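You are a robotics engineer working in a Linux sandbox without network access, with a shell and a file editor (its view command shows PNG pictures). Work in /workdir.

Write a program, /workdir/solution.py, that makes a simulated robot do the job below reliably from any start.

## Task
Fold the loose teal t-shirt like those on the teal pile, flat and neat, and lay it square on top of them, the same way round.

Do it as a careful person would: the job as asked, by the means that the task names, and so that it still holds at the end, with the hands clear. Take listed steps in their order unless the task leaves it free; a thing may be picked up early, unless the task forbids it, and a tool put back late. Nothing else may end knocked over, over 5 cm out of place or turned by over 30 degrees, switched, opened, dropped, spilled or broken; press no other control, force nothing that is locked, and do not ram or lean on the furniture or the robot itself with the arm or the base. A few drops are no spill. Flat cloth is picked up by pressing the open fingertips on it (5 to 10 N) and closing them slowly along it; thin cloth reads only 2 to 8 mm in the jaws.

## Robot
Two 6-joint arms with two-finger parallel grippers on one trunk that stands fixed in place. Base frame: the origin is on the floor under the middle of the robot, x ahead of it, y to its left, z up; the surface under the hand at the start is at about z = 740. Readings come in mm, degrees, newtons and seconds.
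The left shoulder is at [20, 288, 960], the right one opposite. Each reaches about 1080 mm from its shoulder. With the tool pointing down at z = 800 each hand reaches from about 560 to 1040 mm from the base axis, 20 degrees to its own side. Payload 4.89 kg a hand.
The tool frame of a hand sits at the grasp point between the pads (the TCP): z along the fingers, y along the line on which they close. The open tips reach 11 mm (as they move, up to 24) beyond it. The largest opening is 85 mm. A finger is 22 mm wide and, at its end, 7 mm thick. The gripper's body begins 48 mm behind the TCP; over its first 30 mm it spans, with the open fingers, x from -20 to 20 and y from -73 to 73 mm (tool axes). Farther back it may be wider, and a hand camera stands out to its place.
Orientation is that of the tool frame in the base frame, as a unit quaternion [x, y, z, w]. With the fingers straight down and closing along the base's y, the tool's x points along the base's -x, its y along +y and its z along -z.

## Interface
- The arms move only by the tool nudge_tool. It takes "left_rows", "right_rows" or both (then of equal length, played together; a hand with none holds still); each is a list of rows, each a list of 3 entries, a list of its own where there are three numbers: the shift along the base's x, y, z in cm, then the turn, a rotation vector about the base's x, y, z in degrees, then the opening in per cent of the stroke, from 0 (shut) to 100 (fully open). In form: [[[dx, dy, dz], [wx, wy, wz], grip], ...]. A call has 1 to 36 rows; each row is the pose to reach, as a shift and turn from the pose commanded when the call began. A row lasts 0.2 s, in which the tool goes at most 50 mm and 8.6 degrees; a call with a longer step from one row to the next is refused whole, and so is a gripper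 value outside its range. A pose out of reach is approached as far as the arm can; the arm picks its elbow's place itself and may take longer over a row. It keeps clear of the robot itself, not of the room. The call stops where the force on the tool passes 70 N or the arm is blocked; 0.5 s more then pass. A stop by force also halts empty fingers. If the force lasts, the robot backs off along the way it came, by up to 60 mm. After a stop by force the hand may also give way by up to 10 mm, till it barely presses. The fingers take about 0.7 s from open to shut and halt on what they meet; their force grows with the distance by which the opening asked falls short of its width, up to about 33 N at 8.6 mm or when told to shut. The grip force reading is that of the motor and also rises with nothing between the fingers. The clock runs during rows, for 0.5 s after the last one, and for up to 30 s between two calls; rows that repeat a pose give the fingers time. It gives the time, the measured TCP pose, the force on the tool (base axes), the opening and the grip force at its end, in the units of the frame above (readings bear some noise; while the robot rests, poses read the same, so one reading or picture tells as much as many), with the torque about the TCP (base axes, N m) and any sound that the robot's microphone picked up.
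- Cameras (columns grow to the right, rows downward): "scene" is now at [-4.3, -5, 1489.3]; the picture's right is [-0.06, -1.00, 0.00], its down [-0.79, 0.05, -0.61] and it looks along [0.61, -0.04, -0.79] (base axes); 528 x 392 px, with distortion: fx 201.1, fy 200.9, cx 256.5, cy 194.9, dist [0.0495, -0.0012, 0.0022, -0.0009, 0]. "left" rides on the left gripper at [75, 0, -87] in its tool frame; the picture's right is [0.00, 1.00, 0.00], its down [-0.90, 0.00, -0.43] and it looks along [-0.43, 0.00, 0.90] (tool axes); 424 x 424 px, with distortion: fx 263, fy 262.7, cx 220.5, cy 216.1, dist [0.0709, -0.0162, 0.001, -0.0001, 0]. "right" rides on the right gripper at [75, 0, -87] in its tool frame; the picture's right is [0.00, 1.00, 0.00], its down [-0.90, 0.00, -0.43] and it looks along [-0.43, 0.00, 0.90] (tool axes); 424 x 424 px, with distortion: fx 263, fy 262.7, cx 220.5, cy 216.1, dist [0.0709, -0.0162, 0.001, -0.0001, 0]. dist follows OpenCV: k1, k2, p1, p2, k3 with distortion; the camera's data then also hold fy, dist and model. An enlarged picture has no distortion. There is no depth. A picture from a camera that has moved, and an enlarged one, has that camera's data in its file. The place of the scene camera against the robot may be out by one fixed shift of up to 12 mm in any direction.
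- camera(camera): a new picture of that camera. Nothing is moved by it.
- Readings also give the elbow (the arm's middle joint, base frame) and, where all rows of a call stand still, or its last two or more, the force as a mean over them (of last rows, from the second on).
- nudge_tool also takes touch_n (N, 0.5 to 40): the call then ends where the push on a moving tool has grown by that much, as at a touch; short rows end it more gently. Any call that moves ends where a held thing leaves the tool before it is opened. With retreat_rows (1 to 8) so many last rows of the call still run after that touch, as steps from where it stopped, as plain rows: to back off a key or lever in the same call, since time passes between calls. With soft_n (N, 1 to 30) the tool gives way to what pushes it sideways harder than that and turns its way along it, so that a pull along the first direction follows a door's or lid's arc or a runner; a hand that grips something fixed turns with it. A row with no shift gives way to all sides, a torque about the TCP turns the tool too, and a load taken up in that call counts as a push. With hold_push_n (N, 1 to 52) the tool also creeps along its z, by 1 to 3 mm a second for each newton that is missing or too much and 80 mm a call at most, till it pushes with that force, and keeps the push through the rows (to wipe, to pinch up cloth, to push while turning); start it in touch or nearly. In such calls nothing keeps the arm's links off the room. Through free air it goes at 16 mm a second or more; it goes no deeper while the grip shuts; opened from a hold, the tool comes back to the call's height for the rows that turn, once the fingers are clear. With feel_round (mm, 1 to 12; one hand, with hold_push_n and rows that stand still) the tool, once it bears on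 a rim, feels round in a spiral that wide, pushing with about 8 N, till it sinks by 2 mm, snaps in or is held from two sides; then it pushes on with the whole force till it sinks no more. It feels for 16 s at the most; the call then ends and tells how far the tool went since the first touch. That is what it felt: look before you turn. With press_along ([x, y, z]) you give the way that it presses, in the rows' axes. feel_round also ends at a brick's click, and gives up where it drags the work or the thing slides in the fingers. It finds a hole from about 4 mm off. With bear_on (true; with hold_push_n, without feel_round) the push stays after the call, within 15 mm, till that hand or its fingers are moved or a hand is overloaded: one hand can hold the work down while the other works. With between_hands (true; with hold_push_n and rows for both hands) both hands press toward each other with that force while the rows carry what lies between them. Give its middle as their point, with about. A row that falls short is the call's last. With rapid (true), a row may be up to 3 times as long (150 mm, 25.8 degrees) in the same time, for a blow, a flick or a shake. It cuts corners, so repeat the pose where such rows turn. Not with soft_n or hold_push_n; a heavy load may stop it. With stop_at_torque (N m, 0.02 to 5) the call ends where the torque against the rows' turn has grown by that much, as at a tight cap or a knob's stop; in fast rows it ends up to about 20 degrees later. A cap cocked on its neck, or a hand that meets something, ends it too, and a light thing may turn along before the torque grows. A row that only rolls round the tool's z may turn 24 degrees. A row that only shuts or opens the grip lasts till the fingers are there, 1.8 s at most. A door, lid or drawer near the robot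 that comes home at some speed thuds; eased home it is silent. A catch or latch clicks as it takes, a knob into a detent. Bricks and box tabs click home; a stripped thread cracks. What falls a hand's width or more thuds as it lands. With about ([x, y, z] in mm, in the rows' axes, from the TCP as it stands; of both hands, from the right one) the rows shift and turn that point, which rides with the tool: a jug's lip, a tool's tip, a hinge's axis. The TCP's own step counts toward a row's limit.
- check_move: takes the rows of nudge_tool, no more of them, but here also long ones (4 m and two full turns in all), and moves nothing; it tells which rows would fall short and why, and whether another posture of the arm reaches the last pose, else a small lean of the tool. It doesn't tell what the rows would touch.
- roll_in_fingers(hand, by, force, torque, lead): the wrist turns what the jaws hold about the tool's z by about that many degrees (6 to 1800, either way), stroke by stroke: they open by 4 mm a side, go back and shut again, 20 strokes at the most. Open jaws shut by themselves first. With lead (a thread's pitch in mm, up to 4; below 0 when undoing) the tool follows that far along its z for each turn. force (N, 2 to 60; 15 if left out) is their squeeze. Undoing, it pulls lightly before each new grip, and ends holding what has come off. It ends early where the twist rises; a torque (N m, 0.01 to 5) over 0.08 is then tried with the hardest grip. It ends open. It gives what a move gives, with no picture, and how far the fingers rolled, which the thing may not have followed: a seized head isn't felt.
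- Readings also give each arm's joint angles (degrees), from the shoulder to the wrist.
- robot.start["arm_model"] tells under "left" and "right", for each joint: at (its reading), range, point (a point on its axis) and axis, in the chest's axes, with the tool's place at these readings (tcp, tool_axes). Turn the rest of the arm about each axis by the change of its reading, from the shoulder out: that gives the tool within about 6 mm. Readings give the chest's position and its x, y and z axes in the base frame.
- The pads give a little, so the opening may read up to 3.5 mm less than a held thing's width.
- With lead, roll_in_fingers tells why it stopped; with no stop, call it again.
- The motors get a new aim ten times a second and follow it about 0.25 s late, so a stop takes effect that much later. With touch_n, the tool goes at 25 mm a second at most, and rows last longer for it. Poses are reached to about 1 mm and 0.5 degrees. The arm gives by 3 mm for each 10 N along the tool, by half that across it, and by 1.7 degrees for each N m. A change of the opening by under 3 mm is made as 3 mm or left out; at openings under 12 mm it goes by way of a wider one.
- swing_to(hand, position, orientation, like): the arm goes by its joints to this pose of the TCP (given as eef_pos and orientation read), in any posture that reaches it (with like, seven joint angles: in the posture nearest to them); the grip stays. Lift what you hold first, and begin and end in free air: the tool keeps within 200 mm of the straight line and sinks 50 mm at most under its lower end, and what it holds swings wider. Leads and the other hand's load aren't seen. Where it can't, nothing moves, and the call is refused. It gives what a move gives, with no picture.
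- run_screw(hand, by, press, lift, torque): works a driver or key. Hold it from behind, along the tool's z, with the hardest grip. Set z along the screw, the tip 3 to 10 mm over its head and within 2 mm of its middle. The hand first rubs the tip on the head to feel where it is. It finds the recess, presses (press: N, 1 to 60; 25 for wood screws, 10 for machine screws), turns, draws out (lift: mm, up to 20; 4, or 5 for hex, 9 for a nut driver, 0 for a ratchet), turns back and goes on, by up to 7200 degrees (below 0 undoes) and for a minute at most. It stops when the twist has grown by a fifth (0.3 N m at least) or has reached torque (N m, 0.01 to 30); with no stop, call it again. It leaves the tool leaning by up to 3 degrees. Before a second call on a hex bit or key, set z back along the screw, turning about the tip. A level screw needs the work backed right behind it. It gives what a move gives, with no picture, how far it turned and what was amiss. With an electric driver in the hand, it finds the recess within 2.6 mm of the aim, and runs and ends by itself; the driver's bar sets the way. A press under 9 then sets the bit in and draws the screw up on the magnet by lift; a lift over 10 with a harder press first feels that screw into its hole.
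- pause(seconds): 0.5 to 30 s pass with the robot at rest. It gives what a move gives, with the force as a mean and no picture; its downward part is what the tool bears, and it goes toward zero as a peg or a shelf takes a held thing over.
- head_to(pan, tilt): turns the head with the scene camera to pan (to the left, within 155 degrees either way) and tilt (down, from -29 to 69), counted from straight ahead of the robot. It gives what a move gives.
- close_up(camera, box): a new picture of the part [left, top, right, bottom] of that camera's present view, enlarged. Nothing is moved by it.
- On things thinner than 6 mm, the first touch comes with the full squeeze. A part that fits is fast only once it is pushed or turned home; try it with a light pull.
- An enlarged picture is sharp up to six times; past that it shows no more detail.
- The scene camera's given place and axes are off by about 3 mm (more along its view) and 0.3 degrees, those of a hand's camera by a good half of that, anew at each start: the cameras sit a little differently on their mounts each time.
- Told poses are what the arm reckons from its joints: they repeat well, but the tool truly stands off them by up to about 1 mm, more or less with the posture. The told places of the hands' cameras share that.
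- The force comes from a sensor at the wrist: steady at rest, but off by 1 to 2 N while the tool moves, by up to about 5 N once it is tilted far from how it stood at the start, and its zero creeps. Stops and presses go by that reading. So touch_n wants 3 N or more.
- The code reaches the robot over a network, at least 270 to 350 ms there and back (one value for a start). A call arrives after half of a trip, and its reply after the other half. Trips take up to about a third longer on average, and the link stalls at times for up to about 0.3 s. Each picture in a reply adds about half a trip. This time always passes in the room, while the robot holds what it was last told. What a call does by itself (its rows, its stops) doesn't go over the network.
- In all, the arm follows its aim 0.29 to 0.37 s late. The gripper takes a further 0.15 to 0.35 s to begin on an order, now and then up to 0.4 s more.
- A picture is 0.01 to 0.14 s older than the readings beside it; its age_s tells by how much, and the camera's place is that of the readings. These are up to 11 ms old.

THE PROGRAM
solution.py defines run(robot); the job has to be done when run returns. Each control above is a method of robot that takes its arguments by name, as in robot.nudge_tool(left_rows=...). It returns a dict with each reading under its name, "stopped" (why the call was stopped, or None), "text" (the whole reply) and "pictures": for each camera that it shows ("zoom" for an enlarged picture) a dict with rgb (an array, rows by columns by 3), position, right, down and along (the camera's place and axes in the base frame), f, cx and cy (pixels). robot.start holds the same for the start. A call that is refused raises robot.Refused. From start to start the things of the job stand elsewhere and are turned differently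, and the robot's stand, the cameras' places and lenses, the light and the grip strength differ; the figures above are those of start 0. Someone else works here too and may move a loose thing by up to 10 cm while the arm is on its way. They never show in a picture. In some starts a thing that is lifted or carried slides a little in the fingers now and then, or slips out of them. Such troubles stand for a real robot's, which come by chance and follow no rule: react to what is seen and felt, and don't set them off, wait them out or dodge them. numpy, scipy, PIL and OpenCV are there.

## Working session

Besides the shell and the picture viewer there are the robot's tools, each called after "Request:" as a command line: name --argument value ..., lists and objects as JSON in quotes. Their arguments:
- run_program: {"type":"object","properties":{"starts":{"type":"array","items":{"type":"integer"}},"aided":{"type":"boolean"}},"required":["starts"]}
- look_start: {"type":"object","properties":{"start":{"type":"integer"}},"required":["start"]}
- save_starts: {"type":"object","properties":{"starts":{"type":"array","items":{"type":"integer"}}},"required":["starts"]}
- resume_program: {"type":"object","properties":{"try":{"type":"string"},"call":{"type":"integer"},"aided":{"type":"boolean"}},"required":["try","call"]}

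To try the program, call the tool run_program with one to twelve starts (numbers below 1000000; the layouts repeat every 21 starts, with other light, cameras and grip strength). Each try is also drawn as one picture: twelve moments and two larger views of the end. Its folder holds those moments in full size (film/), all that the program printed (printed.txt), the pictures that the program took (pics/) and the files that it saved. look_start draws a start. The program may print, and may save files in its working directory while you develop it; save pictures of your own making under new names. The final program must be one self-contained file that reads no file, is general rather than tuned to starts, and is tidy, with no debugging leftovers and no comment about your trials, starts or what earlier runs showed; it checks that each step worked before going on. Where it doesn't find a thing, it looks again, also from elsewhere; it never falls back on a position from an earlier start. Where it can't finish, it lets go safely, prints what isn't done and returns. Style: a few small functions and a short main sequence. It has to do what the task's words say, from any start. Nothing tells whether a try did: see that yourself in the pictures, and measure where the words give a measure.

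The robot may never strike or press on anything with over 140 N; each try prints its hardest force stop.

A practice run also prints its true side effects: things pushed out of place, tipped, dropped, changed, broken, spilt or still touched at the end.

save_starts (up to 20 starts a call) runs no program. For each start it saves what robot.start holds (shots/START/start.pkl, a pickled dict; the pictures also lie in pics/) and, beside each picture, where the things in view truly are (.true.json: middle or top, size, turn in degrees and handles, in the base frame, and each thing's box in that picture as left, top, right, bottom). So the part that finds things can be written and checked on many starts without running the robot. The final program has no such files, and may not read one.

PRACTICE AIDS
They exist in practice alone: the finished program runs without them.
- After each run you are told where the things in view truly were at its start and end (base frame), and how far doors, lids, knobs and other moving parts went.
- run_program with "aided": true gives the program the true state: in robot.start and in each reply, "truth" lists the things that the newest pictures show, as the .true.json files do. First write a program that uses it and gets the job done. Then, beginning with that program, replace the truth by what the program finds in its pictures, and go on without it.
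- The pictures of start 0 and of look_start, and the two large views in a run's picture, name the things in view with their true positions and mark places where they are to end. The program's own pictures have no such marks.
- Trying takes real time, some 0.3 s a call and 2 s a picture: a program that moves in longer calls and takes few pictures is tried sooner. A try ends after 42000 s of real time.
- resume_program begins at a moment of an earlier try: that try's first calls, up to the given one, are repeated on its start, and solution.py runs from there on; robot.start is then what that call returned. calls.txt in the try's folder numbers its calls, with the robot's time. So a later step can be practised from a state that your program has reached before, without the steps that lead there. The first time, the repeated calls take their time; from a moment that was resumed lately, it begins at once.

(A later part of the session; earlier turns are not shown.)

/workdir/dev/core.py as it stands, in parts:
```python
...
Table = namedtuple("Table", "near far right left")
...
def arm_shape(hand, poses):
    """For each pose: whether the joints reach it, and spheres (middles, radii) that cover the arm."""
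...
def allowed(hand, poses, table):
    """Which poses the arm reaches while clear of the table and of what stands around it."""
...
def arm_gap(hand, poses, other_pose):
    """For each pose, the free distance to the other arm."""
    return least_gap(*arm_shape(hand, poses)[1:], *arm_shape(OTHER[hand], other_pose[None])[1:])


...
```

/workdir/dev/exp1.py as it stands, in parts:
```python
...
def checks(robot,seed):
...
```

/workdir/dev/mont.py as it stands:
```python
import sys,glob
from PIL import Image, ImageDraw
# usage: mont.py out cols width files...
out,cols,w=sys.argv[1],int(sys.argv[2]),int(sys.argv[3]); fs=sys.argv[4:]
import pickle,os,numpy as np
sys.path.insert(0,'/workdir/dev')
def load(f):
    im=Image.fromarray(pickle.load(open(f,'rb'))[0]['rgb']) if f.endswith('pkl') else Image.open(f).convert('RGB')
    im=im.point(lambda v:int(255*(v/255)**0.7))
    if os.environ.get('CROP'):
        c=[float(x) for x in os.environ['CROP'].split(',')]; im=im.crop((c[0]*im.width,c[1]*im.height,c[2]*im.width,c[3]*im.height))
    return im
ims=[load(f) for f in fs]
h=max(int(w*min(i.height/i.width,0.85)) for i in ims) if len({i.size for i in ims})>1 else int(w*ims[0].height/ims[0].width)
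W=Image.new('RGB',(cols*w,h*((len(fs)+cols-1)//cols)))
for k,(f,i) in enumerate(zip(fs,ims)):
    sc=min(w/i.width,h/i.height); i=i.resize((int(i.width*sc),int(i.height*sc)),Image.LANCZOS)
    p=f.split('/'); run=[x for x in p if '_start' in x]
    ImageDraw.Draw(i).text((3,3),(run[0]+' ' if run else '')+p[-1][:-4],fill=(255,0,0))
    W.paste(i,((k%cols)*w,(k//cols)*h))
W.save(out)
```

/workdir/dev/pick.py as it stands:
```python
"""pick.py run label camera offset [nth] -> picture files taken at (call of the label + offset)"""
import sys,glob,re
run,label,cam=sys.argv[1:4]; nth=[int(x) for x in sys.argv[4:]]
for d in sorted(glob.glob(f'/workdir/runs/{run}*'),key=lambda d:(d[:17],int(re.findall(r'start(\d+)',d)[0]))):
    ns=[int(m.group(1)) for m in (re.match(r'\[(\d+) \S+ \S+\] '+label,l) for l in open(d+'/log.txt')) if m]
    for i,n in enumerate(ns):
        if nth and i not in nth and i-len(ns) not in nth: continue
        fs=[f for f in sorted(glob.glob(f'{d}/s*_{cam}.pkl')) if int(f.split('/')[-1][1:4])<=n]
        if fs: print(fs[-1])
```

```bash
cd /workdir; for s in 1 8 9 14 17; do echo == $s; cut -c1-250 runs/007_start$s/log.txt | sed 's/ l\[[^]]*\] w[0-9.]* F\[[^]]*\]//' | grep -v '^ \|^core' | head -36; done
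```

```text
== 1
[0 0s 0] table (-30.008926, Table(near=380, far=1090, right=-940, left=270))
[1 2s 6]   . r[684, -600, 1230, 0, 0, 0] w85.1 F[0.3, 0.3, -0.2]
[3 2s 10] pile Frame([ 631. -601.],-10.0) Frame([ 652. -605.],-9.1) 0.70
[3 2s 10]    P []
[3 2s 10] push 0 -70 right 0 -9.14
[4 6s 18]   . r[886, -642, 757, 0, 0, -9] w85.1 F[-0.1, 0.1, 0.6]
[5 9s 27]   . r[778, -626, 755, 0, 0, -9] w85.1 F[1.9, 1.1, 1.6]
[7 13s 38]   . r[512, -594, 1199, 1, 0, 0] w85.1 F[0.4, -0.1, 0.2]
[8 13s 39] pile Frame([ 559. -595.],-8.5) Frame([ 578. -598.],-7.6) 0.88
[8 13s 39]    P [([578.0, -598.0, 769.0], -97.0, 0)]
[8 13s 39] push 1 30 right 10 82.38
[9 18s 47]   . r[552, -790, 758, 2, 10, 83] w85.1 F[0.1, 0.5, 0.3]
[10 20s 53]   . r[560, -723, 758, 1, 10, 82] w85.1 F[-0.3, -2.1, 1.1]
[12 24s 65]   . r[512, -568, 1199, 1, 0, 0] w85.1 F[0.0, -0.1, 0.1]
[13 24s 67] pile Frame([ 561. -568.],-8.3) Frame([ 579. -572.],-6.7) 0.89
[13 24s 67]    P [([580.0, -572.0, 769.0], -97.0, 0)]
[13 24s 67] push 1 -30 right 30 83.29
[14 29s 99]   . r[603, -376, 761, -4, -30, 83] w85.1 F[0.1, -0.5, 3.8]
[15 31s 212]   . r[594, -444, 761, -4, -30, 83] w86.0 F[1.3, 5.3, 5.3]
[17 35s 359]   . r[505, -603, 1198, 1, 0, 0] w85.1 F[0.1, 0.5, -0.5]
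[18 35s 361] pile Frame([ 560. -596.],-9.2) Frame([ 574. -599.],-8.5) 0.90
[18 35s 361]    P [([575.0, -600.0, 769.0], -98.0, 0)]
[18 35s 361] push 0 70 right 0 -8.47
[19 39s 371]   . r[342, -564, 756, 0, 0, -8] w85.1 F[0.0, 0.1, -0.2]
[20 42s 398]   . r[449, -581, 756, 0, 0, -8] w85.1 F[-0.8, 0.1, 0.1]
[22 46s 410]   . r[573, -609, 1200, 1, 0, 0] w85.1 F[-0.4, 0.7, -0.3]
[23 46s 411] pile Frame([ 626. -601.],-7.0) Frame([ 644. -603.],-6.9) 0.90
[23 46s 411]    P [([645.0, -604.0, 769.0], -96.0, 0)]
[23 46s 411] END ok
== 8
[0 0s 0] table (37.104767, Table(near=475, far=1185, right=-725, left=475))
[1 2s 4]   . r[733, -388, 1230, 4, 0, 0] w85.3 F[0.2, 0.3, 0.0]
[3 2s 7] pile Frame([ 731. -507.],14.1) Frame([ 750. -501.],14.4) 0.75
[3 2s 7]    P []
[3 2s 7] push 0 -70 right -10 14.38
[4 7s 15]   . r[980, -442, 758, 10, 2, 14] w85.3 F[-0.3, -0.5, 1.1]
[5 10s 24]   . r[875, -468, 758, 10, 3, 14] w85.3 F[1.5, 0.6, 2.0]
[7 14s 35]   . r[612, -518, 1199, 1, 0, 0] w85.3 F[0.3, -0.3, 0.0]
[8 14s 36] pile Frame([ 667. -525.],15.1) Frame([ 681. -522.],15.5) 0.86
[8 14s 36]    P [([681.0, -521.0, 769.0], -74.0, 0)]
[8 14s 36] cannot push 1 30
[9 16s 40]   . r[602, -494, 1199, 1, 0, 0] w85.3 F[0.4, -0.5, 0.3]
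[10 16s 42] pile Frame([ 669. -524.],14.7) Frame([ 680. -521.],15.3) 0.86
[10 16s 42]    P [([681.0, -521.0, 769.0], -74.0, 0)]
[10 16s 42] push 1 -30 right 30 -74.70
[11 20s 50]   . r[628, -331, 761, 8, -29, -75] w85.3 F[-0.8, -0.1, -0.4]
[12 22s 56]   . r[647, -398, 762, 8, -29, -74] w85.6 F[-1.4, 5.0, 5.2]
[14 27s 70]   . r[618, -551, 1198, 1, 0, 0] w85.3 F[0.0, -0.2, -0.4]
[15 27s 71] pile Frame([ 680. -552.],16.4) Frame([ 691. -549.],17.0) 0.85
[15 27s 71]    P [([692.0, -547.0, 769.0], -73.0, 0)]
[15 27s 71] push 0 70 right 30 17.04
[16 31s 80]   . r[463, -619, 760, 29, 9, 17] w85.3 F[-0.8, 0.1, 1.1]
[17 33s 90]   . r[565, -588, 764, 29, 9, 17] w86.4 F[-7.8, -2.7, 11.4]
[19 35s 99]   . r[543, -593, 801, 29, 9, 17] w85.3 F[-0.9, 0.3, 0.4] !! stopped in row 3 (right hand): the held thing left the tool; the commanded pose is now the measured one
[19 35s 99] END Traceback (most recent call last):

== 9
[0 0s 0] table (4.640915, Table(near=490, far=1200, right=-840, left=360))
[1 2s 4]   . r[731, -493, 1229, 6, -1, 0] w85.1 F[-0.1, 0.9, -0.2]
[3 2s 8] pile Frame([ 801. -470.],-5.7) Frame([ 811. -471.],-4.6) 0.88
[3 2s 8]    P []
[3 2s 8] push 0 -70 right -30 -4.65
[4 8s 18]   . r[1049, -490, 761, 30, -2, -5] w85.1 F[0.5, -0.2, 0.1]
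[5 10s 25]   . r[942, -481, 762, 30, -2, -5] w85.1 F[4.5, -0.7, 3.8]
[7 15s 39]   . r[670, -466, 1198, 1, 0, 0] w85.1 F[0.6, 0.4, -0.2]
[8 15s 40] pile Frame([ 729. -462.],-6.3) Frame([ 739. -465.],-5.1) 0.89
[8 15s 40]    P [([739.0, -466.0, 769.0], -95.0, 0)]
[8 15s 40] push 1 30 right 10 84.85
[9 20s 50]   . r[722, -657, 758, 1, 10, 85] w85.1 F[0.4, 0.9, 0.6]
[10 22s 57]   . r[728, -590, 758, 1, 10, 85] w85.1 F[0.0, -2.8, 2.0]
[12 26s 70]   . r[671, -434, 1200, 1, 0, 0] w85.1 F[0.1, -0.4, 0.3]
[13 26s 72] pile Frame([ 730. -435.],-5.4) Frame([ 741. -437.],-4.3) 0.88
[13 26s 72]    P [([740.0, -439.0, 769.0], -94.0, 0)]
[13 26s 72] push 1 -30 right 30 85.68
[14 32s 121]   . r[756, -242, 760, -3, -30, 85] w85.1 F[-0.3, -2.4, 2.8]
[15 34s 230]   . r[751, -309, 762, -2, -30, 86] w85.1 F[0.1, 1.4, 5.2]
[17 39s 350]   . r[668, -468, 1198, 1, 0, 0] w85.1 F[0.2, 0.0, 0.1]
[18 39s 353] pile Frame([ 731. -459.],-4.2) Frame([ 741. -461.],-3.4) 0.89
[18 39s 353]    P [([740.0, -462.0, 769.0], -93.0, 0)]
[18 39s 353] push 0 70 right 30 -3.38
[19 43s 361]   . r[502, -447, 760, 30, -2, -4] w85.1 F[-0.1, -0.4, 0.1]
[20 46s 371]   . r[609, -452, 764, 30, -2, -4] w86.0 F[-5.3, -0.4, 6.5]
[22 50s 384]   . r[741, -465, 1196, 1, 0, 0] w85.1 F[0.1, -0.1, -0.4]
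[23 50s 386] pile Frame([ 795. -460.],-2.9) Frame([ 801. -460.],-3.5) 0.89
[23 50s 386]    P [([805.0, -463.0, 769.0], -92.0, 0)]
[23 50s 386] END ok
== 14
[0 0s 0] table (-11.411026, Table(near=435, far=1145, right=-975, left=225))
[1 3s 8]   . r[704, -624, 1230, 3, -1, 0] w85.1 F[0.2, 0.0, 0.1]
[3 3s 12] pile Frame([ 772. -697.],-14.1) Frame([ 790. -701.],-13.8) 0.87
[3 3s 12]    P []
[3 3s 12] cannot push 0 -70
[4 7s 18]   . r[653, -683, 1200, 1, 0, 0] w85.1 F[0.2, 0.2, 0.1]
[5 7s 20] pile Frame([ 772. -698.],-14.1) Frame([ 789. -702.],-13.7) 0.86
[5 7s 20]    P []
[5 7s 20] push 1 30 right -10 -103.68
[6 13s 30]   . r[743, -892, 757, -2, -10, -104] w85.1 F[0.5, 0.4, -0.3]
[7 15s 36]   . r[758, -826, 759, -2, -10, -104] w85.1 F[-0.6, -2.6, 1.3]
[9 20s 50]   . r[705, -665, 1199, 3, -1, 0] w85.1 F[0.5, 0.2, 0.0]
[10 20s 52] pile Frame([ 779. -670.],-13.8) Frame([ 795. -676.],-13.3) 0.87
[10 20s 52]    P [([793.0, -675.0, 769.0], -103.0, 0)]
[10 20s 52] push 1 -30 right 30 76.73
[11 25s 71]   . r[840, -485, 760, -7, -29, 77] w85.1 F[-0.1, -0.3, -0.4]
[12 27s 102]   . r[825, -550, 761, -7, -29, 77] w85.1 F[0.7, 3.3, 0.4]
[14 32s 118]   . r[692, -695, 1198, 4, -1, 0] w85.1 F[0.0, 0.0, -1.0]
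[15 32s 120] pile Frame([ 773. -695.],-13.6) Frame([ 790. -702.],-12.5) 0.87
[15 32s 120]    P [([788.0, -700.0, 769.0], -103.0, 0)]
[15 32s 120] push 0 70 right 30 -12.50
[16 36s 130]   . r[556, -649, 761, 29, -7, -13] w85.1 F[-0.9, 0.6, 0.2]
[17 38s 140]   . r[661, -674, 764, 29, -7, -13] w86.4 F[-7.3, 1.0, 8.9]
[19 40s 151]   . r[639, -667, 801, 29, -7, -13] w85.1 F[-1.1, 0.0, -0.2] !! stopped in row 3 (right hand): the held thing left the tool; the commanded pose is now the measured one
[19 40s 151] END Traceback (most recent call last):

== 17
[0 0s 0] table (-27.194443, Table(near=275, far=995, right=-1030, left=160))
[1 2s 6]   . r[585, -689, 1230, 0, 0, 0] w85.1 F[0.0, -0.2, -0.1]
[3 2s 9] pile Frame([ 511. -760.],11.4) Frame([ 531. -755.],11.5) 0.64
[3 2s 9]    P []
[3 2s 9] push 0 -70 right 30 11.48
[4 7s 18]   . r[765, -709, 761, -29, -6, 12] w85.1 F[1.0, 0.1, 0.9]
[5 9s 26]   . r[664, -729, 765, -29, -6, 11] w86.8 F[8.8, 2.2, 12.8]
[7 14s 38]   . r[389, -769, 1195, 1, 0, 0] w85.1 F[0.0, 0.0, 0.1]
[8 14s 39] pile Frame([ 448. -771.],11.0) Frame([ 465. -767.],11.0) 0.87
[8 14s 39]    P [([468.0, -770.0, 769.0], -78.0, 0)]
[8 14s 39] push 1 30 right 0 -78.97
[9 18s 48]   . r[503, -957, 756, 0, 0, -79] w85.1 F[-0.2, 0.2, 0.6]
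[10 20s 54]   . r[489, -889, 756, 0, 0, -79] w85.1 F[0.5, -1.4, 0.1]
[12 25s 66]   . r[389, -738, 1200, 1, 0, 0] w85.1 F[0.1, -0.5, -0.1]
[13 25s 67] pile Frame([ 441. -739.],11.0) Frame([ 459. -734.],10.8) 0.87
[13 25s 67]    P [([461.0, -738.0, 769.0], -78.0, 0)]
[13 25s 67] push 1 -30 right 30 -79.20
[14 30s 77]   . r[422, -541, 761, 6, -29, -80] w85.1 F[-0.2, -0.2, -0.1]
[15 32s 83]   . r[435, -609, 762, 6, -30, -79] w85.7 F[-1.7, 2.8, 3.5]
[17 36s 97]   . r[394, -764, 1198, 1, 0, 0] w85.1 F[0.1, 0.1, -0.4]
[18 36s 99] pile Frame([ 445. -760.],11.1) Frame([ 463. -756.],11.1) 0.87
[18 36s 99]    P [([466.0, -759.0, 769.0], -78.0, 0)]
[18 36s 99] push 0 70 right 30 11.07
[19 40s 107]   . r[229, -802, 760, 29, 6, 11] w85.1 F[-1.3, -1.0, 0.1]
[20 43s 116]   . r[333, -782, 763, 30, 6, 11] w85.7 F[-7.2, -2.6, 8.7]
[22 47s 133]   . r[464, -741, 1197, 1, 0, 0] w85.1 F[-0.2, -0.5, 0.1]
[23 47s 135] pile Frame([ 505. -747.],11.8) Frame([ 519. -743.],11.1) 0.88
[23 47s 135]    P [([526.0, -745.0, 769.0], -78.0, 0)]
[23 47s 135] END ok
```

```bash
cd /workdir/dev
python3 - <<'E'
import pickle,re,collections,numpy as np
from core import *
D=sum((pickle.load(open(f'/workdir/runs/007_start{s}/checks.pkl','rb')) for s in (30,43,50,51)),[])
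print(collections.Counter(re.sub(r'-?[\d.]+','N',d[4])[:170] for d in D).most_common(12))
T=Table(2000,3000,-3000,3000)
C=collections.Counter()
for hand,now,p,o,t in D:
    ok=allowed(hand,now+(p-now)*np.linspace(0,1,12)[:,None],T).all()
    k=re.search(r'row 1: ([^;]*);',t); k=k.group(1) if k else 'ok'
    C[hand,bool(ok),k]+=1
for k,v in sorted(C.items()): print(k,v)
E
```

```text
[('every row is in reach', 1865), ('left hand would fall short: row N (row N: the arm would meet the other arm; short by N mm and N degrees; no clear posture reaches the last pose from here; it does with th', 39), ("left hand would fall short: row N (row N: the arm would meet the robot's body; short by N mm and N degrees; no clear posture reaches the last pose from here; it does with", 24), ('right hand would fall short: row N (row N: the arm would meet the other arm; short by N mm and N degrees; no clear posture reaches the last pose from here; it does with t', 24), ('right hand would fall short: row N (row N: the arm would meet the other arm; short by N mm and N degrees; no clear posture reaches the last pose from here)', 16), ('left hand would fall short: row N (row N: the arm would meet the other arm; short by N mm and N degrees; no clear posture reaches the last pose from here)', 13), ("right hand would fall short: row N (row N: the arm would meet the robot's body; short by N mm and N degrees; no clear posture reaches the last pose from here; it does wit", 10), ("right hand would fall short: row N (row N: the arm would meet the robot's body; short by N mm and N degrees; no clear posture reaches the last pose from here)", 5), ("right hand would fall short: row N (row N: the arm would meet the robot's body; short by N mm and N degrees; another posture of the arm reaches the last pose)", 2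), ("left hand would fall short: row N (row N: the arm would meet the robot's body; short by N mm and N degrees; another posture of the arm reaches the last pose)", 1), ("left hand would fall short: row N (row N: the arm would meet the robot's body; short by N mm and N degrees; no clear posture reaches the last pose from here)", 1)]
('left', False, 'ok') 156
('left', False, 'the arm would meet the other arm') 49
('left', False, "the arm would meet the robot's body") 17
('left', True, 'ok') 766
('left', True, 'the arm would meet the other arm') 3
('left', True, "the arm would meet the robot's body") 9
('right', False, 'ok') 170
('right', False, 'the arm would meet the other arm') 38
('right', False, "the arm would meet the robot's body") 12
('right', True, 'ok') 773
('right', True, 'the arm would meet the other arm') 2
('right', True, "the arm would meet the robot's body") 5
```

```bash
cd /workdir/dev; cat > t5.py <<'E'
import pickle,re,collections,numpy as np
from core import *
np.set_printoptions(suppress=True,linewidth=200)
D=sum((pickle.load(open(f'/workdir/runs/007_start{s}/checks.pkl','rb')) for s in (30,43,50,51)),[])
def gaps(hand,P):
    _,m,r=arm_shape(hand,P)
    g=np.linalg.norm(m[:,:17,None]-m[:,None,25:],axis=-1)-r[:17,None]-r[25:]
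    k,i,j=np.unravel_index(g.argmin(),g.shape)
    g2=np.linalg.norm(m[:,21:32,None]-m[:,None,43:],axis=-1)-r[21:32,None]-r[43:]
    tr=np.hypot(m[...,0]+30,m[...,1])-r-110
    return round(g.min()),int(i),int(j+25),round(g2.min()),round(tr.min())
oks=[]
for hand,now,p,o,t in D:
    P=now+(p-now)*np.linspace(0,1,12)[:,None]
    if 'body' in t: print(hand[0],p[:6].round(),gaps(hand,P),re.search(r'short by \S+',t).group())
    elif 'other arm' in t:
        if arm_gap(hand,P,o).min()>5: print('other',p.round(),arm_gap(hand,P,o).min())
    else: oks.append(gaps(hand,P))
oks=np.array(oks); print(np.percentile(oks[:,[0,3,4]],[0,1,3,10,20],axis=0))
print(gaps('left',np.array([[452,393,801,45,29,-87,0.]])))
E
python3 t5.py; grep -B1 "robot's body" ../runs/006_start23/log.txt | cut -c1-330
```

```text
l [218.  93. 780.   7.  12. -87.] (65, 13, 25, 65, 39) short by 6.0
l [215. 155. 780.   0.  -1. 105.] (35, 4, 37, 73, 80) short by 6.0
l [353. -38. 820.  37. -48.   0.] (58, 13, 25, 62, 79) short by 6.0
l [363.  63. 780.  49.  31.  22.] (75, 14, 25, 26, -47) short by 5.0
l [217.  54. 800.  10.  -6.  88.] (57, 13, 25, 70, 48) short by 4.0
l [202. 305. 780. -38.  20. -48.] (58, 13, 25, 66, 81) short by 6.0
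l [373.  12. 820.  62.  -9. -51.] (64, 13, 25, 24, -37) short by 12.0
l [229. -75. 780.  22. -17. -62.] (68, 13, 25, 66, -24) short by 18.0
l [469.  80. 780.  47.  44. -18.] (85, 14, 25, 19, -2) short by 13.0
l [ 211. -172.  780.  -22.  -29.  -73.] (85, 14, 25, 73, -5) short by 5.0
l [ 396.  107.  820.   40.  -42. -106.] (15, 10, 41, 66, 81) short by 4.0
l [ 224. -172.  780.   25.  -11.   95.] (80, 14, 25, 61, -54) short by 37.0
l [ 259. -140.  780.   54.    2.   -8.] (77, 14, 25, 32, -99) short by 71.0
l [ 275.  353. 1012.    6.  -41.  -55.] (-13, 5, 60, 73, -83) short by 18.0
l [205.   4. 820.  11.  30. -65.] (84, 14, 25, 60, -15) short by 8.0
l [ 204. -118.  780.   10.    8.   96.] (85, 14, 25, 65, -27) short by 27.0
l [215. -19. 820.  51. -35.   2.] (48, 13, 25, 32, -109) short by 24.0
r [308. 137. 820.  52.  32.  76.] (69, 13, 25, 43, -84) short by 13.0
r [208. 175. 780.  53.  19. 101.] (70, 13, 25, 0, -128) short by 89.0
r [ 215. -103.  795.   -4.  -24.   71.] (76, 14, 25, 65, 49) short by 5.0
r [ 461. -707.  780.  -26.  -51.   81.] (83, 14, 25, 26, 83) short by 7.0
r [ 209. -474.  883.   15.   52.   46.] (-54, 5, 51, 73, 7) short by 141.0
r [206. 121. 923.  60.   3.  33.] (74, 14, 25, 25, -146) short by 8.0
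r [206. 282. 780. -31.  48. -42.] (89, 14, 25, 73, -6) short by 8.0
r [208.  25. 780.   0.   0. -69.] (76, 14, 25, 73, 24) short by 14.0
r [388. 177. 820.  51.  33.  94.] (78, 14, 25, 50, -46) short by 5.0
r [219.  52. 780.  40.  18. -22.] (59, 13, 25, 55, -76) short by 19.0
r [204. -86. 787.   2.  -3. -72.] (60, 13, 25, 70, 57) short by 19.0
r [228.  11. 780.  49.  10.  43.] (57, 13, 25, 43, -93) short by 55.0
l [235. -70. 820.  56. -31.  21.] (56, 13, 25, 34, -117) short by 36.0
l [257. 485. 999.  23. -53.  -1.] (-4, 5, 60, 73, -12) short by 35.0
l [ 385.  -42.  780.   46.  -46. -108.] (62, 13, 25, 52, 77) short by 54.0
l [278. 209. 780.  34.  49.  -2.] (62, 13, 25, 31, -7) short by 20.0
l [207. 342. 780. -22.  41. -85.] (54, 13, 25, 37, 75) short by 11.0
l [ 209. -206.  780.   35.  -13.   15.] (78, 14, 25, 55, -78) short by 12.0
l [ 272. -104.  780.   52.   17.   33.] (79, 14, 25, 29, -85) short by 39.0
l [289.  37. 780.  41.   3.  18.] (61, 13, 25, 48, -36) short by 13.0
l [318.  58. 780.  31. -46.  41.] (8, 10, 41, 61, 81) short by 33.0
r [ 200. -362.  995.  -24.   37.   36.] (-23, 7, 54, 73, -47) short by 55.0
r [ 207. -324.  784.  -32.  -36. -104.] (60, 13, 25, 60, 81) short by 10.0
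r [ 280.   72. 1159.   59.  -12.    3.] (89, 14, 25, 21, -89) short by 30.0
r [234. 267. 780.  44.  37.  30.] (76, 14, 25, 55, -139) short by 95.0
r [303. 216. 780.  53.  28. 108.] (77, 14, 25, 23, -118) short by 57.0
[[   6.    -21.   -143.  ]
 [  36.      2.64  -83.  ]
 [  48.     23.    -65.  ]
 [  56.     45.4   -27.  ]
 [  66.8    60.     10.  ]]
(24, 10, 41, 32, 86)
[70 174s 6741]   . l[816, 410, 767, 0, 0, -87] w3.2 F[-0.9, -0.2, 6.6] r[716, -79, 766, 0, 0, -87] w2.8 F[-1.7, -0.9, 6.4]
[71 178s 6870]   . l[452, 393, 801, 45, 29, -87] w2.8 F[3.5, -3.6, -2.0] r[581, -86, 791, 40, 2, -87] w2.8 F[-0.4, -1.9, 2.1] !! left hand out of reach, approached as far as the arm can: row 17 (row 17: the arm would meet the robot's body; short by 21.0 mm and 3.0 degrees)
```

```bash
cd /workdir; grep -v '  T {' runs/006_start18/log.txt | sed -n '17,42p' | cut -c1-190; python3 dev/mont.py /tmp/a.png 3 640 runs/006_start18/v*cuff.png $(python3 dev/pick.py 006_start18 hanging scene 0 1) $(ls runs/006_start18/v*one_side.png | head -3)
```

```text
[19 41s 1522]   . l[319, 378, 930, 0, 0, -50] w4.1 F[0.1, -0.3, -0.2] r[318, -187, 900, 0, 0, 50] w4.1 F[-0.2, 0.0, -0.5]
[20 44s 1621]   . l[320, 378, 930, 0, 0, -50] w4.1 F[0.1, -0.4, -0.2] r[319, -187, 900, 0, 0, 50] w85.2 F[-0.2, -0.3, -0.5]
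[21 47s 1759]   . l[320, 378, 930, 0, 0, -50] w4.1 F[0.2, -0.1, -0.3] r[550, 78, 1100, 3, 0, 0] w85.2 F[-0.8, 0.3, -1.3]
[22 47s 1775] cuff [ -14.7 -255.5] Frame([ 437. -175.],115.3)
[23 51s 1943]   . l[320, 378, 930, 0, 0, -50] w4.1 F[-0.2, -0.1, -0.4] r[543, -64, 766, 0, 0, -65] w40.3 F[-1.3, -0.4, 1.9]
[24 54s 2146]   . l[320, 378, 930, 0, 0, -50] w4.1 F[-0.4, -0.2, -0.3] r[543, -64, 768, 1, 0, -65] w4.1 F[0.1, -0.5, 6.7]
[25 59s 2338]   . l[650, 425, 1362, 6, 0, -90] w4.1 F[-0.1, -1.3, -0.8] r[649, -134, 1295, 0, 0, -90] w4.1 F[-0.5, -0.7, -1.6]
[26 63s 2537]   . l[650, 517, 1362, 6, 0, -90] w4.1 F[-0.3, -1.9, -1.1] r[649, -134, 1295, 0, 0, -90] w4.1 F[-0.3, 1.6, -0.9]
[27 63s 2554] hanging 646.39
[28 67s 2671]   . l[903, 512, 1352, 42, 0, -90] w4.1 F[-0.6, -2.1, 0.2] r[903, -133, 1288, 41, -1, -90] w4.1 F[-0.4, 2.0, -2.2]
[29 72s 2862]   . l[405, 513, 775, 14, 4, -90] w4.1 F[-0.1, -1.2, 0.0] r[350, -134, 775, 25, 0, -90] w4.1 F[0.5, 1.6, 1.9]
[29 72s 2862] laid Frame([ 493. -190.],90.0)
[30 74s 2929]   . l[404, 513, 774, 14, 4, -90] w28.1 F[-0.4, 0.0, 0.5] r[350, -134, 774, 25, 0, -90] w28.1 F[-0.8, -0.1, -1.1]
[31 78s 2977]   . l[503, 371, 1200, 1, 0, 0] w85.2 F[-0.1, -0.7, -0.1] r[502, -50, 1201, 1, 0, 0] w85.2 F[-0.3, 0.3, -0.7]
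[33 78s 2981] one side Frame([ 395. -202.],79.9) 0.00 [  0.  124.4]
[33 78s 2981] pinch {'left': array([655.6, 443.6, 764. ,   0. ,   0. ,  79.9,  40. ]), 'right': array([ 546.9, -163.5,  764. ,    0. ,    0. ,   79.9,   40. ])}
[34 83s 3005]   . l[656, 444, 766, 0, 0, 80] w39.6 F[-0.1, -0.7, 0.8] r[548, -163, 765, 0, -1, 80] w40.3 F[-0.6, -0.2, 0.8]
[35 87s 3170]   . l[656, 444, 766, 0, 0, 80] w3.6 F[-1.6, -0.5, 7.2] r[548, -163, 766, 0, 0, 80] w2.4 F[-1.6, 1.4, 6.3]
[36 90s 3316]   . l[650, 483, 1295, 0, 0, 90] w3.6 F[-0.1, -0.7, -0.8] r[650, -125, 1295, 0, 0, 90] w2.4 F[-0.7, 0.1, -1.3]
[37 93s 3373]   . l[650, 511, 1295, 0, 0, 90] w3.6 F[0.2, -1.3, -0.5] r[650, -125, 1296, 0, 0, 90] w2.4 F[-0.5, 0.4, -1.5]
[38 93s 3383] hanging 632.09
[39 96s 3479]   . l[903, 507, 1288, 30, 0, 90] w3.6 F[-0.3, -1.7, 0.5] r[903, -125, 1287, 42, 0, 90] w2.4 F[-0.9, 1.2, -1.7]
[40 101s 3694]   . l[350, 507, 775, 2, 0, 90] w3.6 F[0.7, -0.5, 1.7] r[350, -125, 774, 25, 0, 90] w2.4 F[-0.5, 0.8, -0.4]
[40 101s 3694] laid Frame([ 493. -190.],90.0)
[41 103s 3801]   . l[350, 507, 775, 1, 0, 90] w28.3 F[-0.4, -0.3, 0.3] r[350, -125, 775, 25, 0, 90] w28.3 F[-0.4, 0.5, -0.2]
[42 107s 3860]   . l[504, 371, 1199, 1, 0, 0] w85.2 F[-0.4, -0.1, -0.4] r[503, -50, 1200, 1, 0, 0] w85.2 F[-0.7, -0.3, -1.1]
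```

View /tmp/a.png

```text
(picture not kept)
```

```bash
cd /workdir/dev; python3 - <<'E'
import re,ast,numpy as np,glob
for s in (0,1,14,18,23,30,38,43,50,54):
    L=open(f'/workdir/runs/006_start{s}/log.txt').read().split('\n')
    for i,l in enumerate(L):
        m=re.search(r'\] (hanging|laid|cuff)',l)
        if m:
            h=re.findall(r'[lr](\[[-\d, ]+\]) w([\d.]+)',L[i-1]); P=[np.array(ast.literal_eval(x[0])[:3]) for x in h]
            T=ast.literal_eval(L[i+1].split(' T ')[1]); o=np.array([min(P[0][0],P[1][0]),(P[0][1]+P[1][1])//2,0])
            if m.group(1)=='cuff': print(s,l[l.index('cuff'):]); continue
            print(s,m.group(1)[:4],o[0],abs(P[0][1]-P[1][1]),[(np.array(p)-o).tolist() for p in T['own_corners']+[T['neck']]])
E
cd ..; python3 dev/mont.py /tmp/a.png 4 480 runs/006_start{0,1,14,23,30,38,43,50}/v*cuff.png runs/006_start{1,14,23,30,38}/v*one_side.png
```

```text
0 cuff [  -2.2 -224.3] Frame([ 492. -221.],122.0)
0 hang 649 651 [[4, 332, 1339], [7, 316, 944], [-24, -206, 794], [17, -168, 1110], [1, -346, 1146]]
1 cuff [  24.9 -202.4] Frame([ 654. -264.],128.0)
1 hang 697 651 [[6, 329, 1339], [-7, 315, 934], [-14, -205, 791], [18, -178, 1109], [-5, -349, 1147]]
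1 laid 398 647 [[66, 328, 754], [372, 293, 742], [489, -243, 741], [183, -195, 747], [124, -360, 742]]
14 cuff [  15.1 -227.6] Frame([ 677. -320.],124.4)
14 hang 752 651 [[11, 331, 1340], [5, 318, 927], [-21, -203, 787], [28, -172, 1110], [1, -348, 1140]]
14 laid 454 646 [[64, 329, 753], [380, 298, 742], [497, -242, 741], [186, -190, 748], [133, -357, 742]]
18 cuff [ -14.7 -255.5] Frame([ 437. -175.],115.3)
18 hang 649 651 [[5, 325, 1339], [-20, 274, 932], [-58, -240, 843], [14, -175, 1102], [26, -339, 1137]]
18 laid 350 647 [[62, 325, 753], [369, 259, 742], [406, -261, 741], [194, -194, 746], [136, -352, 752]]
18 hang 650 636 [[-22, 315, 913], [2, 335, 1219], [39, -192, 1012], [-45, -220, 862], [2, -319, 1228]]
18 laid 350 632 [[345, 323, 742], [48, 334, 745], [274, -185, 759], [395, -220, 741], [53, -315, 754]]
18 hang 650 631 [[-1, 339, 1249], [-18, 282, 915], [-67, -234, 880], [45, -187, 1039], [38, -311, 1158]]
18 laid 349 628 [[24, 338, 746], [310, 284, 742], [297, -230, 741], [245, -176, 747], [127, -318, 767]]
18 hang 649 635 [[-14, 261, 944], [3, 304, 1133], [27, -203, 997], [-64, -219, 892], [-5, -317, 1255]]
18 laid 349 632 [[325, 271, 742], [137, 305, 744], [281, -197, 770], [355, -229, 741], [19, -312, 741]]
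23 cuff [  0.1 153.8] Frame([556. 339.],-132.6)
23 hang 649 644 [[14, -353, 1364], [-16, -324, 969], [-18, 179, 799], [19, 156, 1125], [-2, 339, 1144]]
23 laid 350 641 [[64, -351, 787], [337, -316, 742], [477, 220, 741], [161, 171, 745], [118, 349, 742]]
23 hang 649 645 [[-1, -331, 898], [13, -328, 1206], [19, 216, 1072], [-22, 182, 798], [-5, 341, 1135]]
23 laid 350 643 [[370, -330, 742], [72, -323, 761], [202, 219, 750], [470, 195, 748], [128, 341, 742]]
30 cuff [-59.5 235.3] Frame([633. 296.],-121.4)
30 hang 798 641 [[24, -345, 1326], [-19, -336, 986], [-18, 176, 802], [18, 162, 1121], [7, 340, 1143]]
30 laid 498 638 [[71, -346, 741], [298, -322, 742], [483, 202, 741], [170, 170, 747], [132, 349, 742]]
30 hang 797 627 [[19, -322, 897], [16, -318, 1223], [37, 226, 1072], [-13, 191, 787], [5, 344, 1131]]
30 laid 498 624 [[373, -329, 742], [61, -317, 746], [214, 225, 750], [489, 192, 741], [148, 346, 742]]
38 cuff [-49.9 247.5] Frame([426. 155.],-118.7)
38 hang 649 645 [[4, -355, 1356], [2, -333, 980], [-12, 177, 804], [11, 162, 1117], [2, 343, 1147]]
38 laid 351 642 [[56, -353, 766], [336, -321, 742], [483, 208, 741], [174, 173, 751], [128, 351, 742]]
38 hang 650 644 [[-16, -335, 889], [10, -330, 1209], [10, 214, 1073], [-17, 186, 790], [0, 338, 1132]]
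38 laid 350 640 [[371, -338, 742], [64, -324, 748], [209, 216, 747], [491, 196, 742], [145, 341, 742]]
43 cuff [-19.8 210.6] Frame([609. 217.],-127.4)
43 hang 702 650 [[5, -329, 1339], [26, 91, 1184], [-60, 167, 804], [30, 175, 1108], [7, 329, 1121]]
43 laid 404 646 [[62, -326, 753], [115, 107, 761], [468, 174, 746], [188, 190, 749], [157, 344, 742]]
43 hang 703 299 [[-65, -202, 742], [40, -69, 876], [45, -48, 1063], [-45, 79, 840], [14, 155, 1199]]
43 laid 694 296 [[-53, -231, 752], [-80, -82, 759], [-194, -47, 748], [-132, 70, 741], [-72, 159, 742]]
50 cuff [-42.9 209.6] Frame([662. 263.],-125.1)
50 hang 788 648 [[11, -339, 1341], [30, 85, 1200], [-63, 175, 830], [24, 170, 1112], [9, 344, 1150]]
50 laid 489 644 [[62, -337, 753], [103, 99, 758], [409, 184, 745], [177, 183, 749], [124, 357, 743]]
50 hang 787 300 [[-72, -166, 750], [62, -80, 881], [75, -68, 1046], [8, 88, 866], [-2, 166, 1239]]
50 laid 778 296 [[-55, -165, 743], [-53, -94, 755], [-179, -62, 746], [-115, 91, 741], [-32, 164, 749]]
54 cuff [-22.4 237.6] Frame([471. 286.],-121.6)
54 hang 649 650 [[3, -331, 1338], [28, 97, 1207], [-54, 183, 822], [20, 174, 1109], [4, 351, 1153]]
54 laid 350 648 [[60, -331, 752], [85, 110, 760], [430, 188, 748], [174, 187, 749], [112, 364, 743]]
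54 hang 649 295 [[-108, -177, 742], [-56, -195, 865], [56, -61, 1067], [-47, 126, 851], [5, 169, 1223]]
54 laid 642 291 [[-73, -184, 746], [-82, -186, 742], [-185, -69, 745], [-158, 127, 741], [-47, 162, 744]]
```

View /tmp/a.png

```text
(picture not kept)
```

```bash
cd /workdir
for s in 0 1 14 18 23 25 30 38 48 43 50; do echo == $s; grep -h "\] \(span\|diagonal\|one side\)" runs/006_start$s/log.txt | sed 's/^\[[^]]*\]//; s/  */ /g; s/Frame([^)]*)//' | cut -c1-130; done; CROP=0.2,0.05,0.8,0.6 python3 dev/mont.py /tmp/a.png 6 320 $(python3 dev/pick.py 006 diagonal scene)
```

```text
== 0
 span 674.85
 diagonal [ 0 0 70 120 175 225 410 425 415 405 390 375 340 320 260 225 60] 1433.25 104.38 290.31
== 1
 span 675.98
 diagonal [ 0 30 95 155 220 420 450 445 430 420 415 395 370 355 290 250 120] 1677.25 136.25 308.75
 one side  0.00 [0. 0.]
== 14
 span 674.30
 diagonal [ 0 65 125 180 230 390 455 455 430 420 405 385 360 340 260 195 0] 1689.00 161.25 293.75
 one side  0.00 [0.2 5.2]
== 18
 span 669.86
 diagonal [ 0 35 90 140 195 240 440 460 440 430 420 395 365 335 295 245 220] 1647.00 126.88 311.25
 one side  0.00 [ 0. 124.4]
 one side  0.00 [ 7.4 236.7]
 one side  0.00 [ 11.8 189.1]
 one side  2.62 [ 83.1 237.6]
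== 23
 span 707.58
 diagonal [ 0 120 130 200 230 260 290 310 325 330 325 350 345 285 220 150 85 0] 1315.00 179.69 189.06
 span 691.93
 diagonal [ 0 125 135 180 215 245 270 290 310 335 310 305 320 280 200 120 35] 1281.75 167.19 195.31
 span 672.97
 diagonal [ 0 160 260 270 305 355 370 380 395 400 410 415 430 300 130 60 0] 1569.50 265.00 195.94
 one side  20.56 [0. 2.6]
 one side  0.00 [0. 0.]
== 25
 span 689.27
 diagonal [ 0 50 115 205 260 305 345 340 305 275 305 315 255 200 140 80 10] 1122.00 176.56 145.94
 span 667.73
 diagonal [ 0 105 170 250 280 310 335 355 370 390 375 315 265 215 165 115 50] 1345.75 225.62 194.69
 span 693.74
 diagonal [ 0 165 195 260 310 335 360 375 390 405 425 430 330 270 215 160 100] 1366.25 244.38 211.25
 span 714.08
 diagonal [ 0 95 175 215 285 300 325 345 360 375 385 395 390 290 230 170 110 30] 1594.25 203.75 196.25
== 30
 span 684.02
 diagonal [ 0 15 145 200 250 285 330 350 315 285 300 260 210 155 100 35 0] 1057.00 181.25 110.00
 span 656.61
 span 652.45
 span 661.20
 diagonal [ 0 140 195 260 295 325 350 365 385 405 375 295 240 170 95 20 0] 1452.00 240.31 145.00
 one side  20.81 [ 0.4 58.8]
 one side  0.00 [0. 0.1]
== 38
 span 692.07
 diagonal [165 175 190 160 175 200 230 255 280 305 325 350 355 280 195 115 0] 1251.25 177.19 191.88
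 span 679.61
 diagonal [180 180 190 210 235 260 280 300 320 330 280 295 310 325 220 100 20] 1376.25 203.44 248.75
 span 662.99
 diagonal [ 35 155 215 270 295 315 330 345 360 370 370 300 235 165 95 30 0] 1383.25 253.12 142.50
 span 667.63
 diagonal [ 35 160 235 280 310 330 350 365 385 400 335 300 240 170 105 30 0] 1427.00 266.88 141.25
 one side  18.94 [0.1 5. ]
 one side  0.00 [0.2 0. ]
== 48
 span 688.66
 diagonal [ 35 110 180 235 285 320 350 345 305 290 310 290 235 180 120 50 0] 1162.75 218.12 120.31
 span 670.57
 diagonal [ 45 55 100 165 195 225 250 270 285 295 300 305 250 185 120 15 0] 968.75 146.25 148.75
 span 669.81
 diagonal [ 35 110 195 215 245 275 300 315 335 345 305 300 245 185 120 40 0] 1119.75 204.38 147.50
 span 695.50
 diagonal [ 0 85 120 205 225 255 275 300 315 330 340 310 255 195 135 80 0] 1127.75 167.19 132.19
== 43
 span 688.78
 diagonal [ 90 135 240 300 370 390 415 435 450 450 455 460 360 225 155 75 0] 1653.75 284.38 156.25
 one side  21.12 [ 35.8 983.2]
== 50
 span 683.09
 diagonal [ 0 240 280 340 375 400 415 435 450 455 460 465 365 220 160 95 25] 1711.25 319.69 171.56
 one side  19.50 [ 40.1 1041.7]
```

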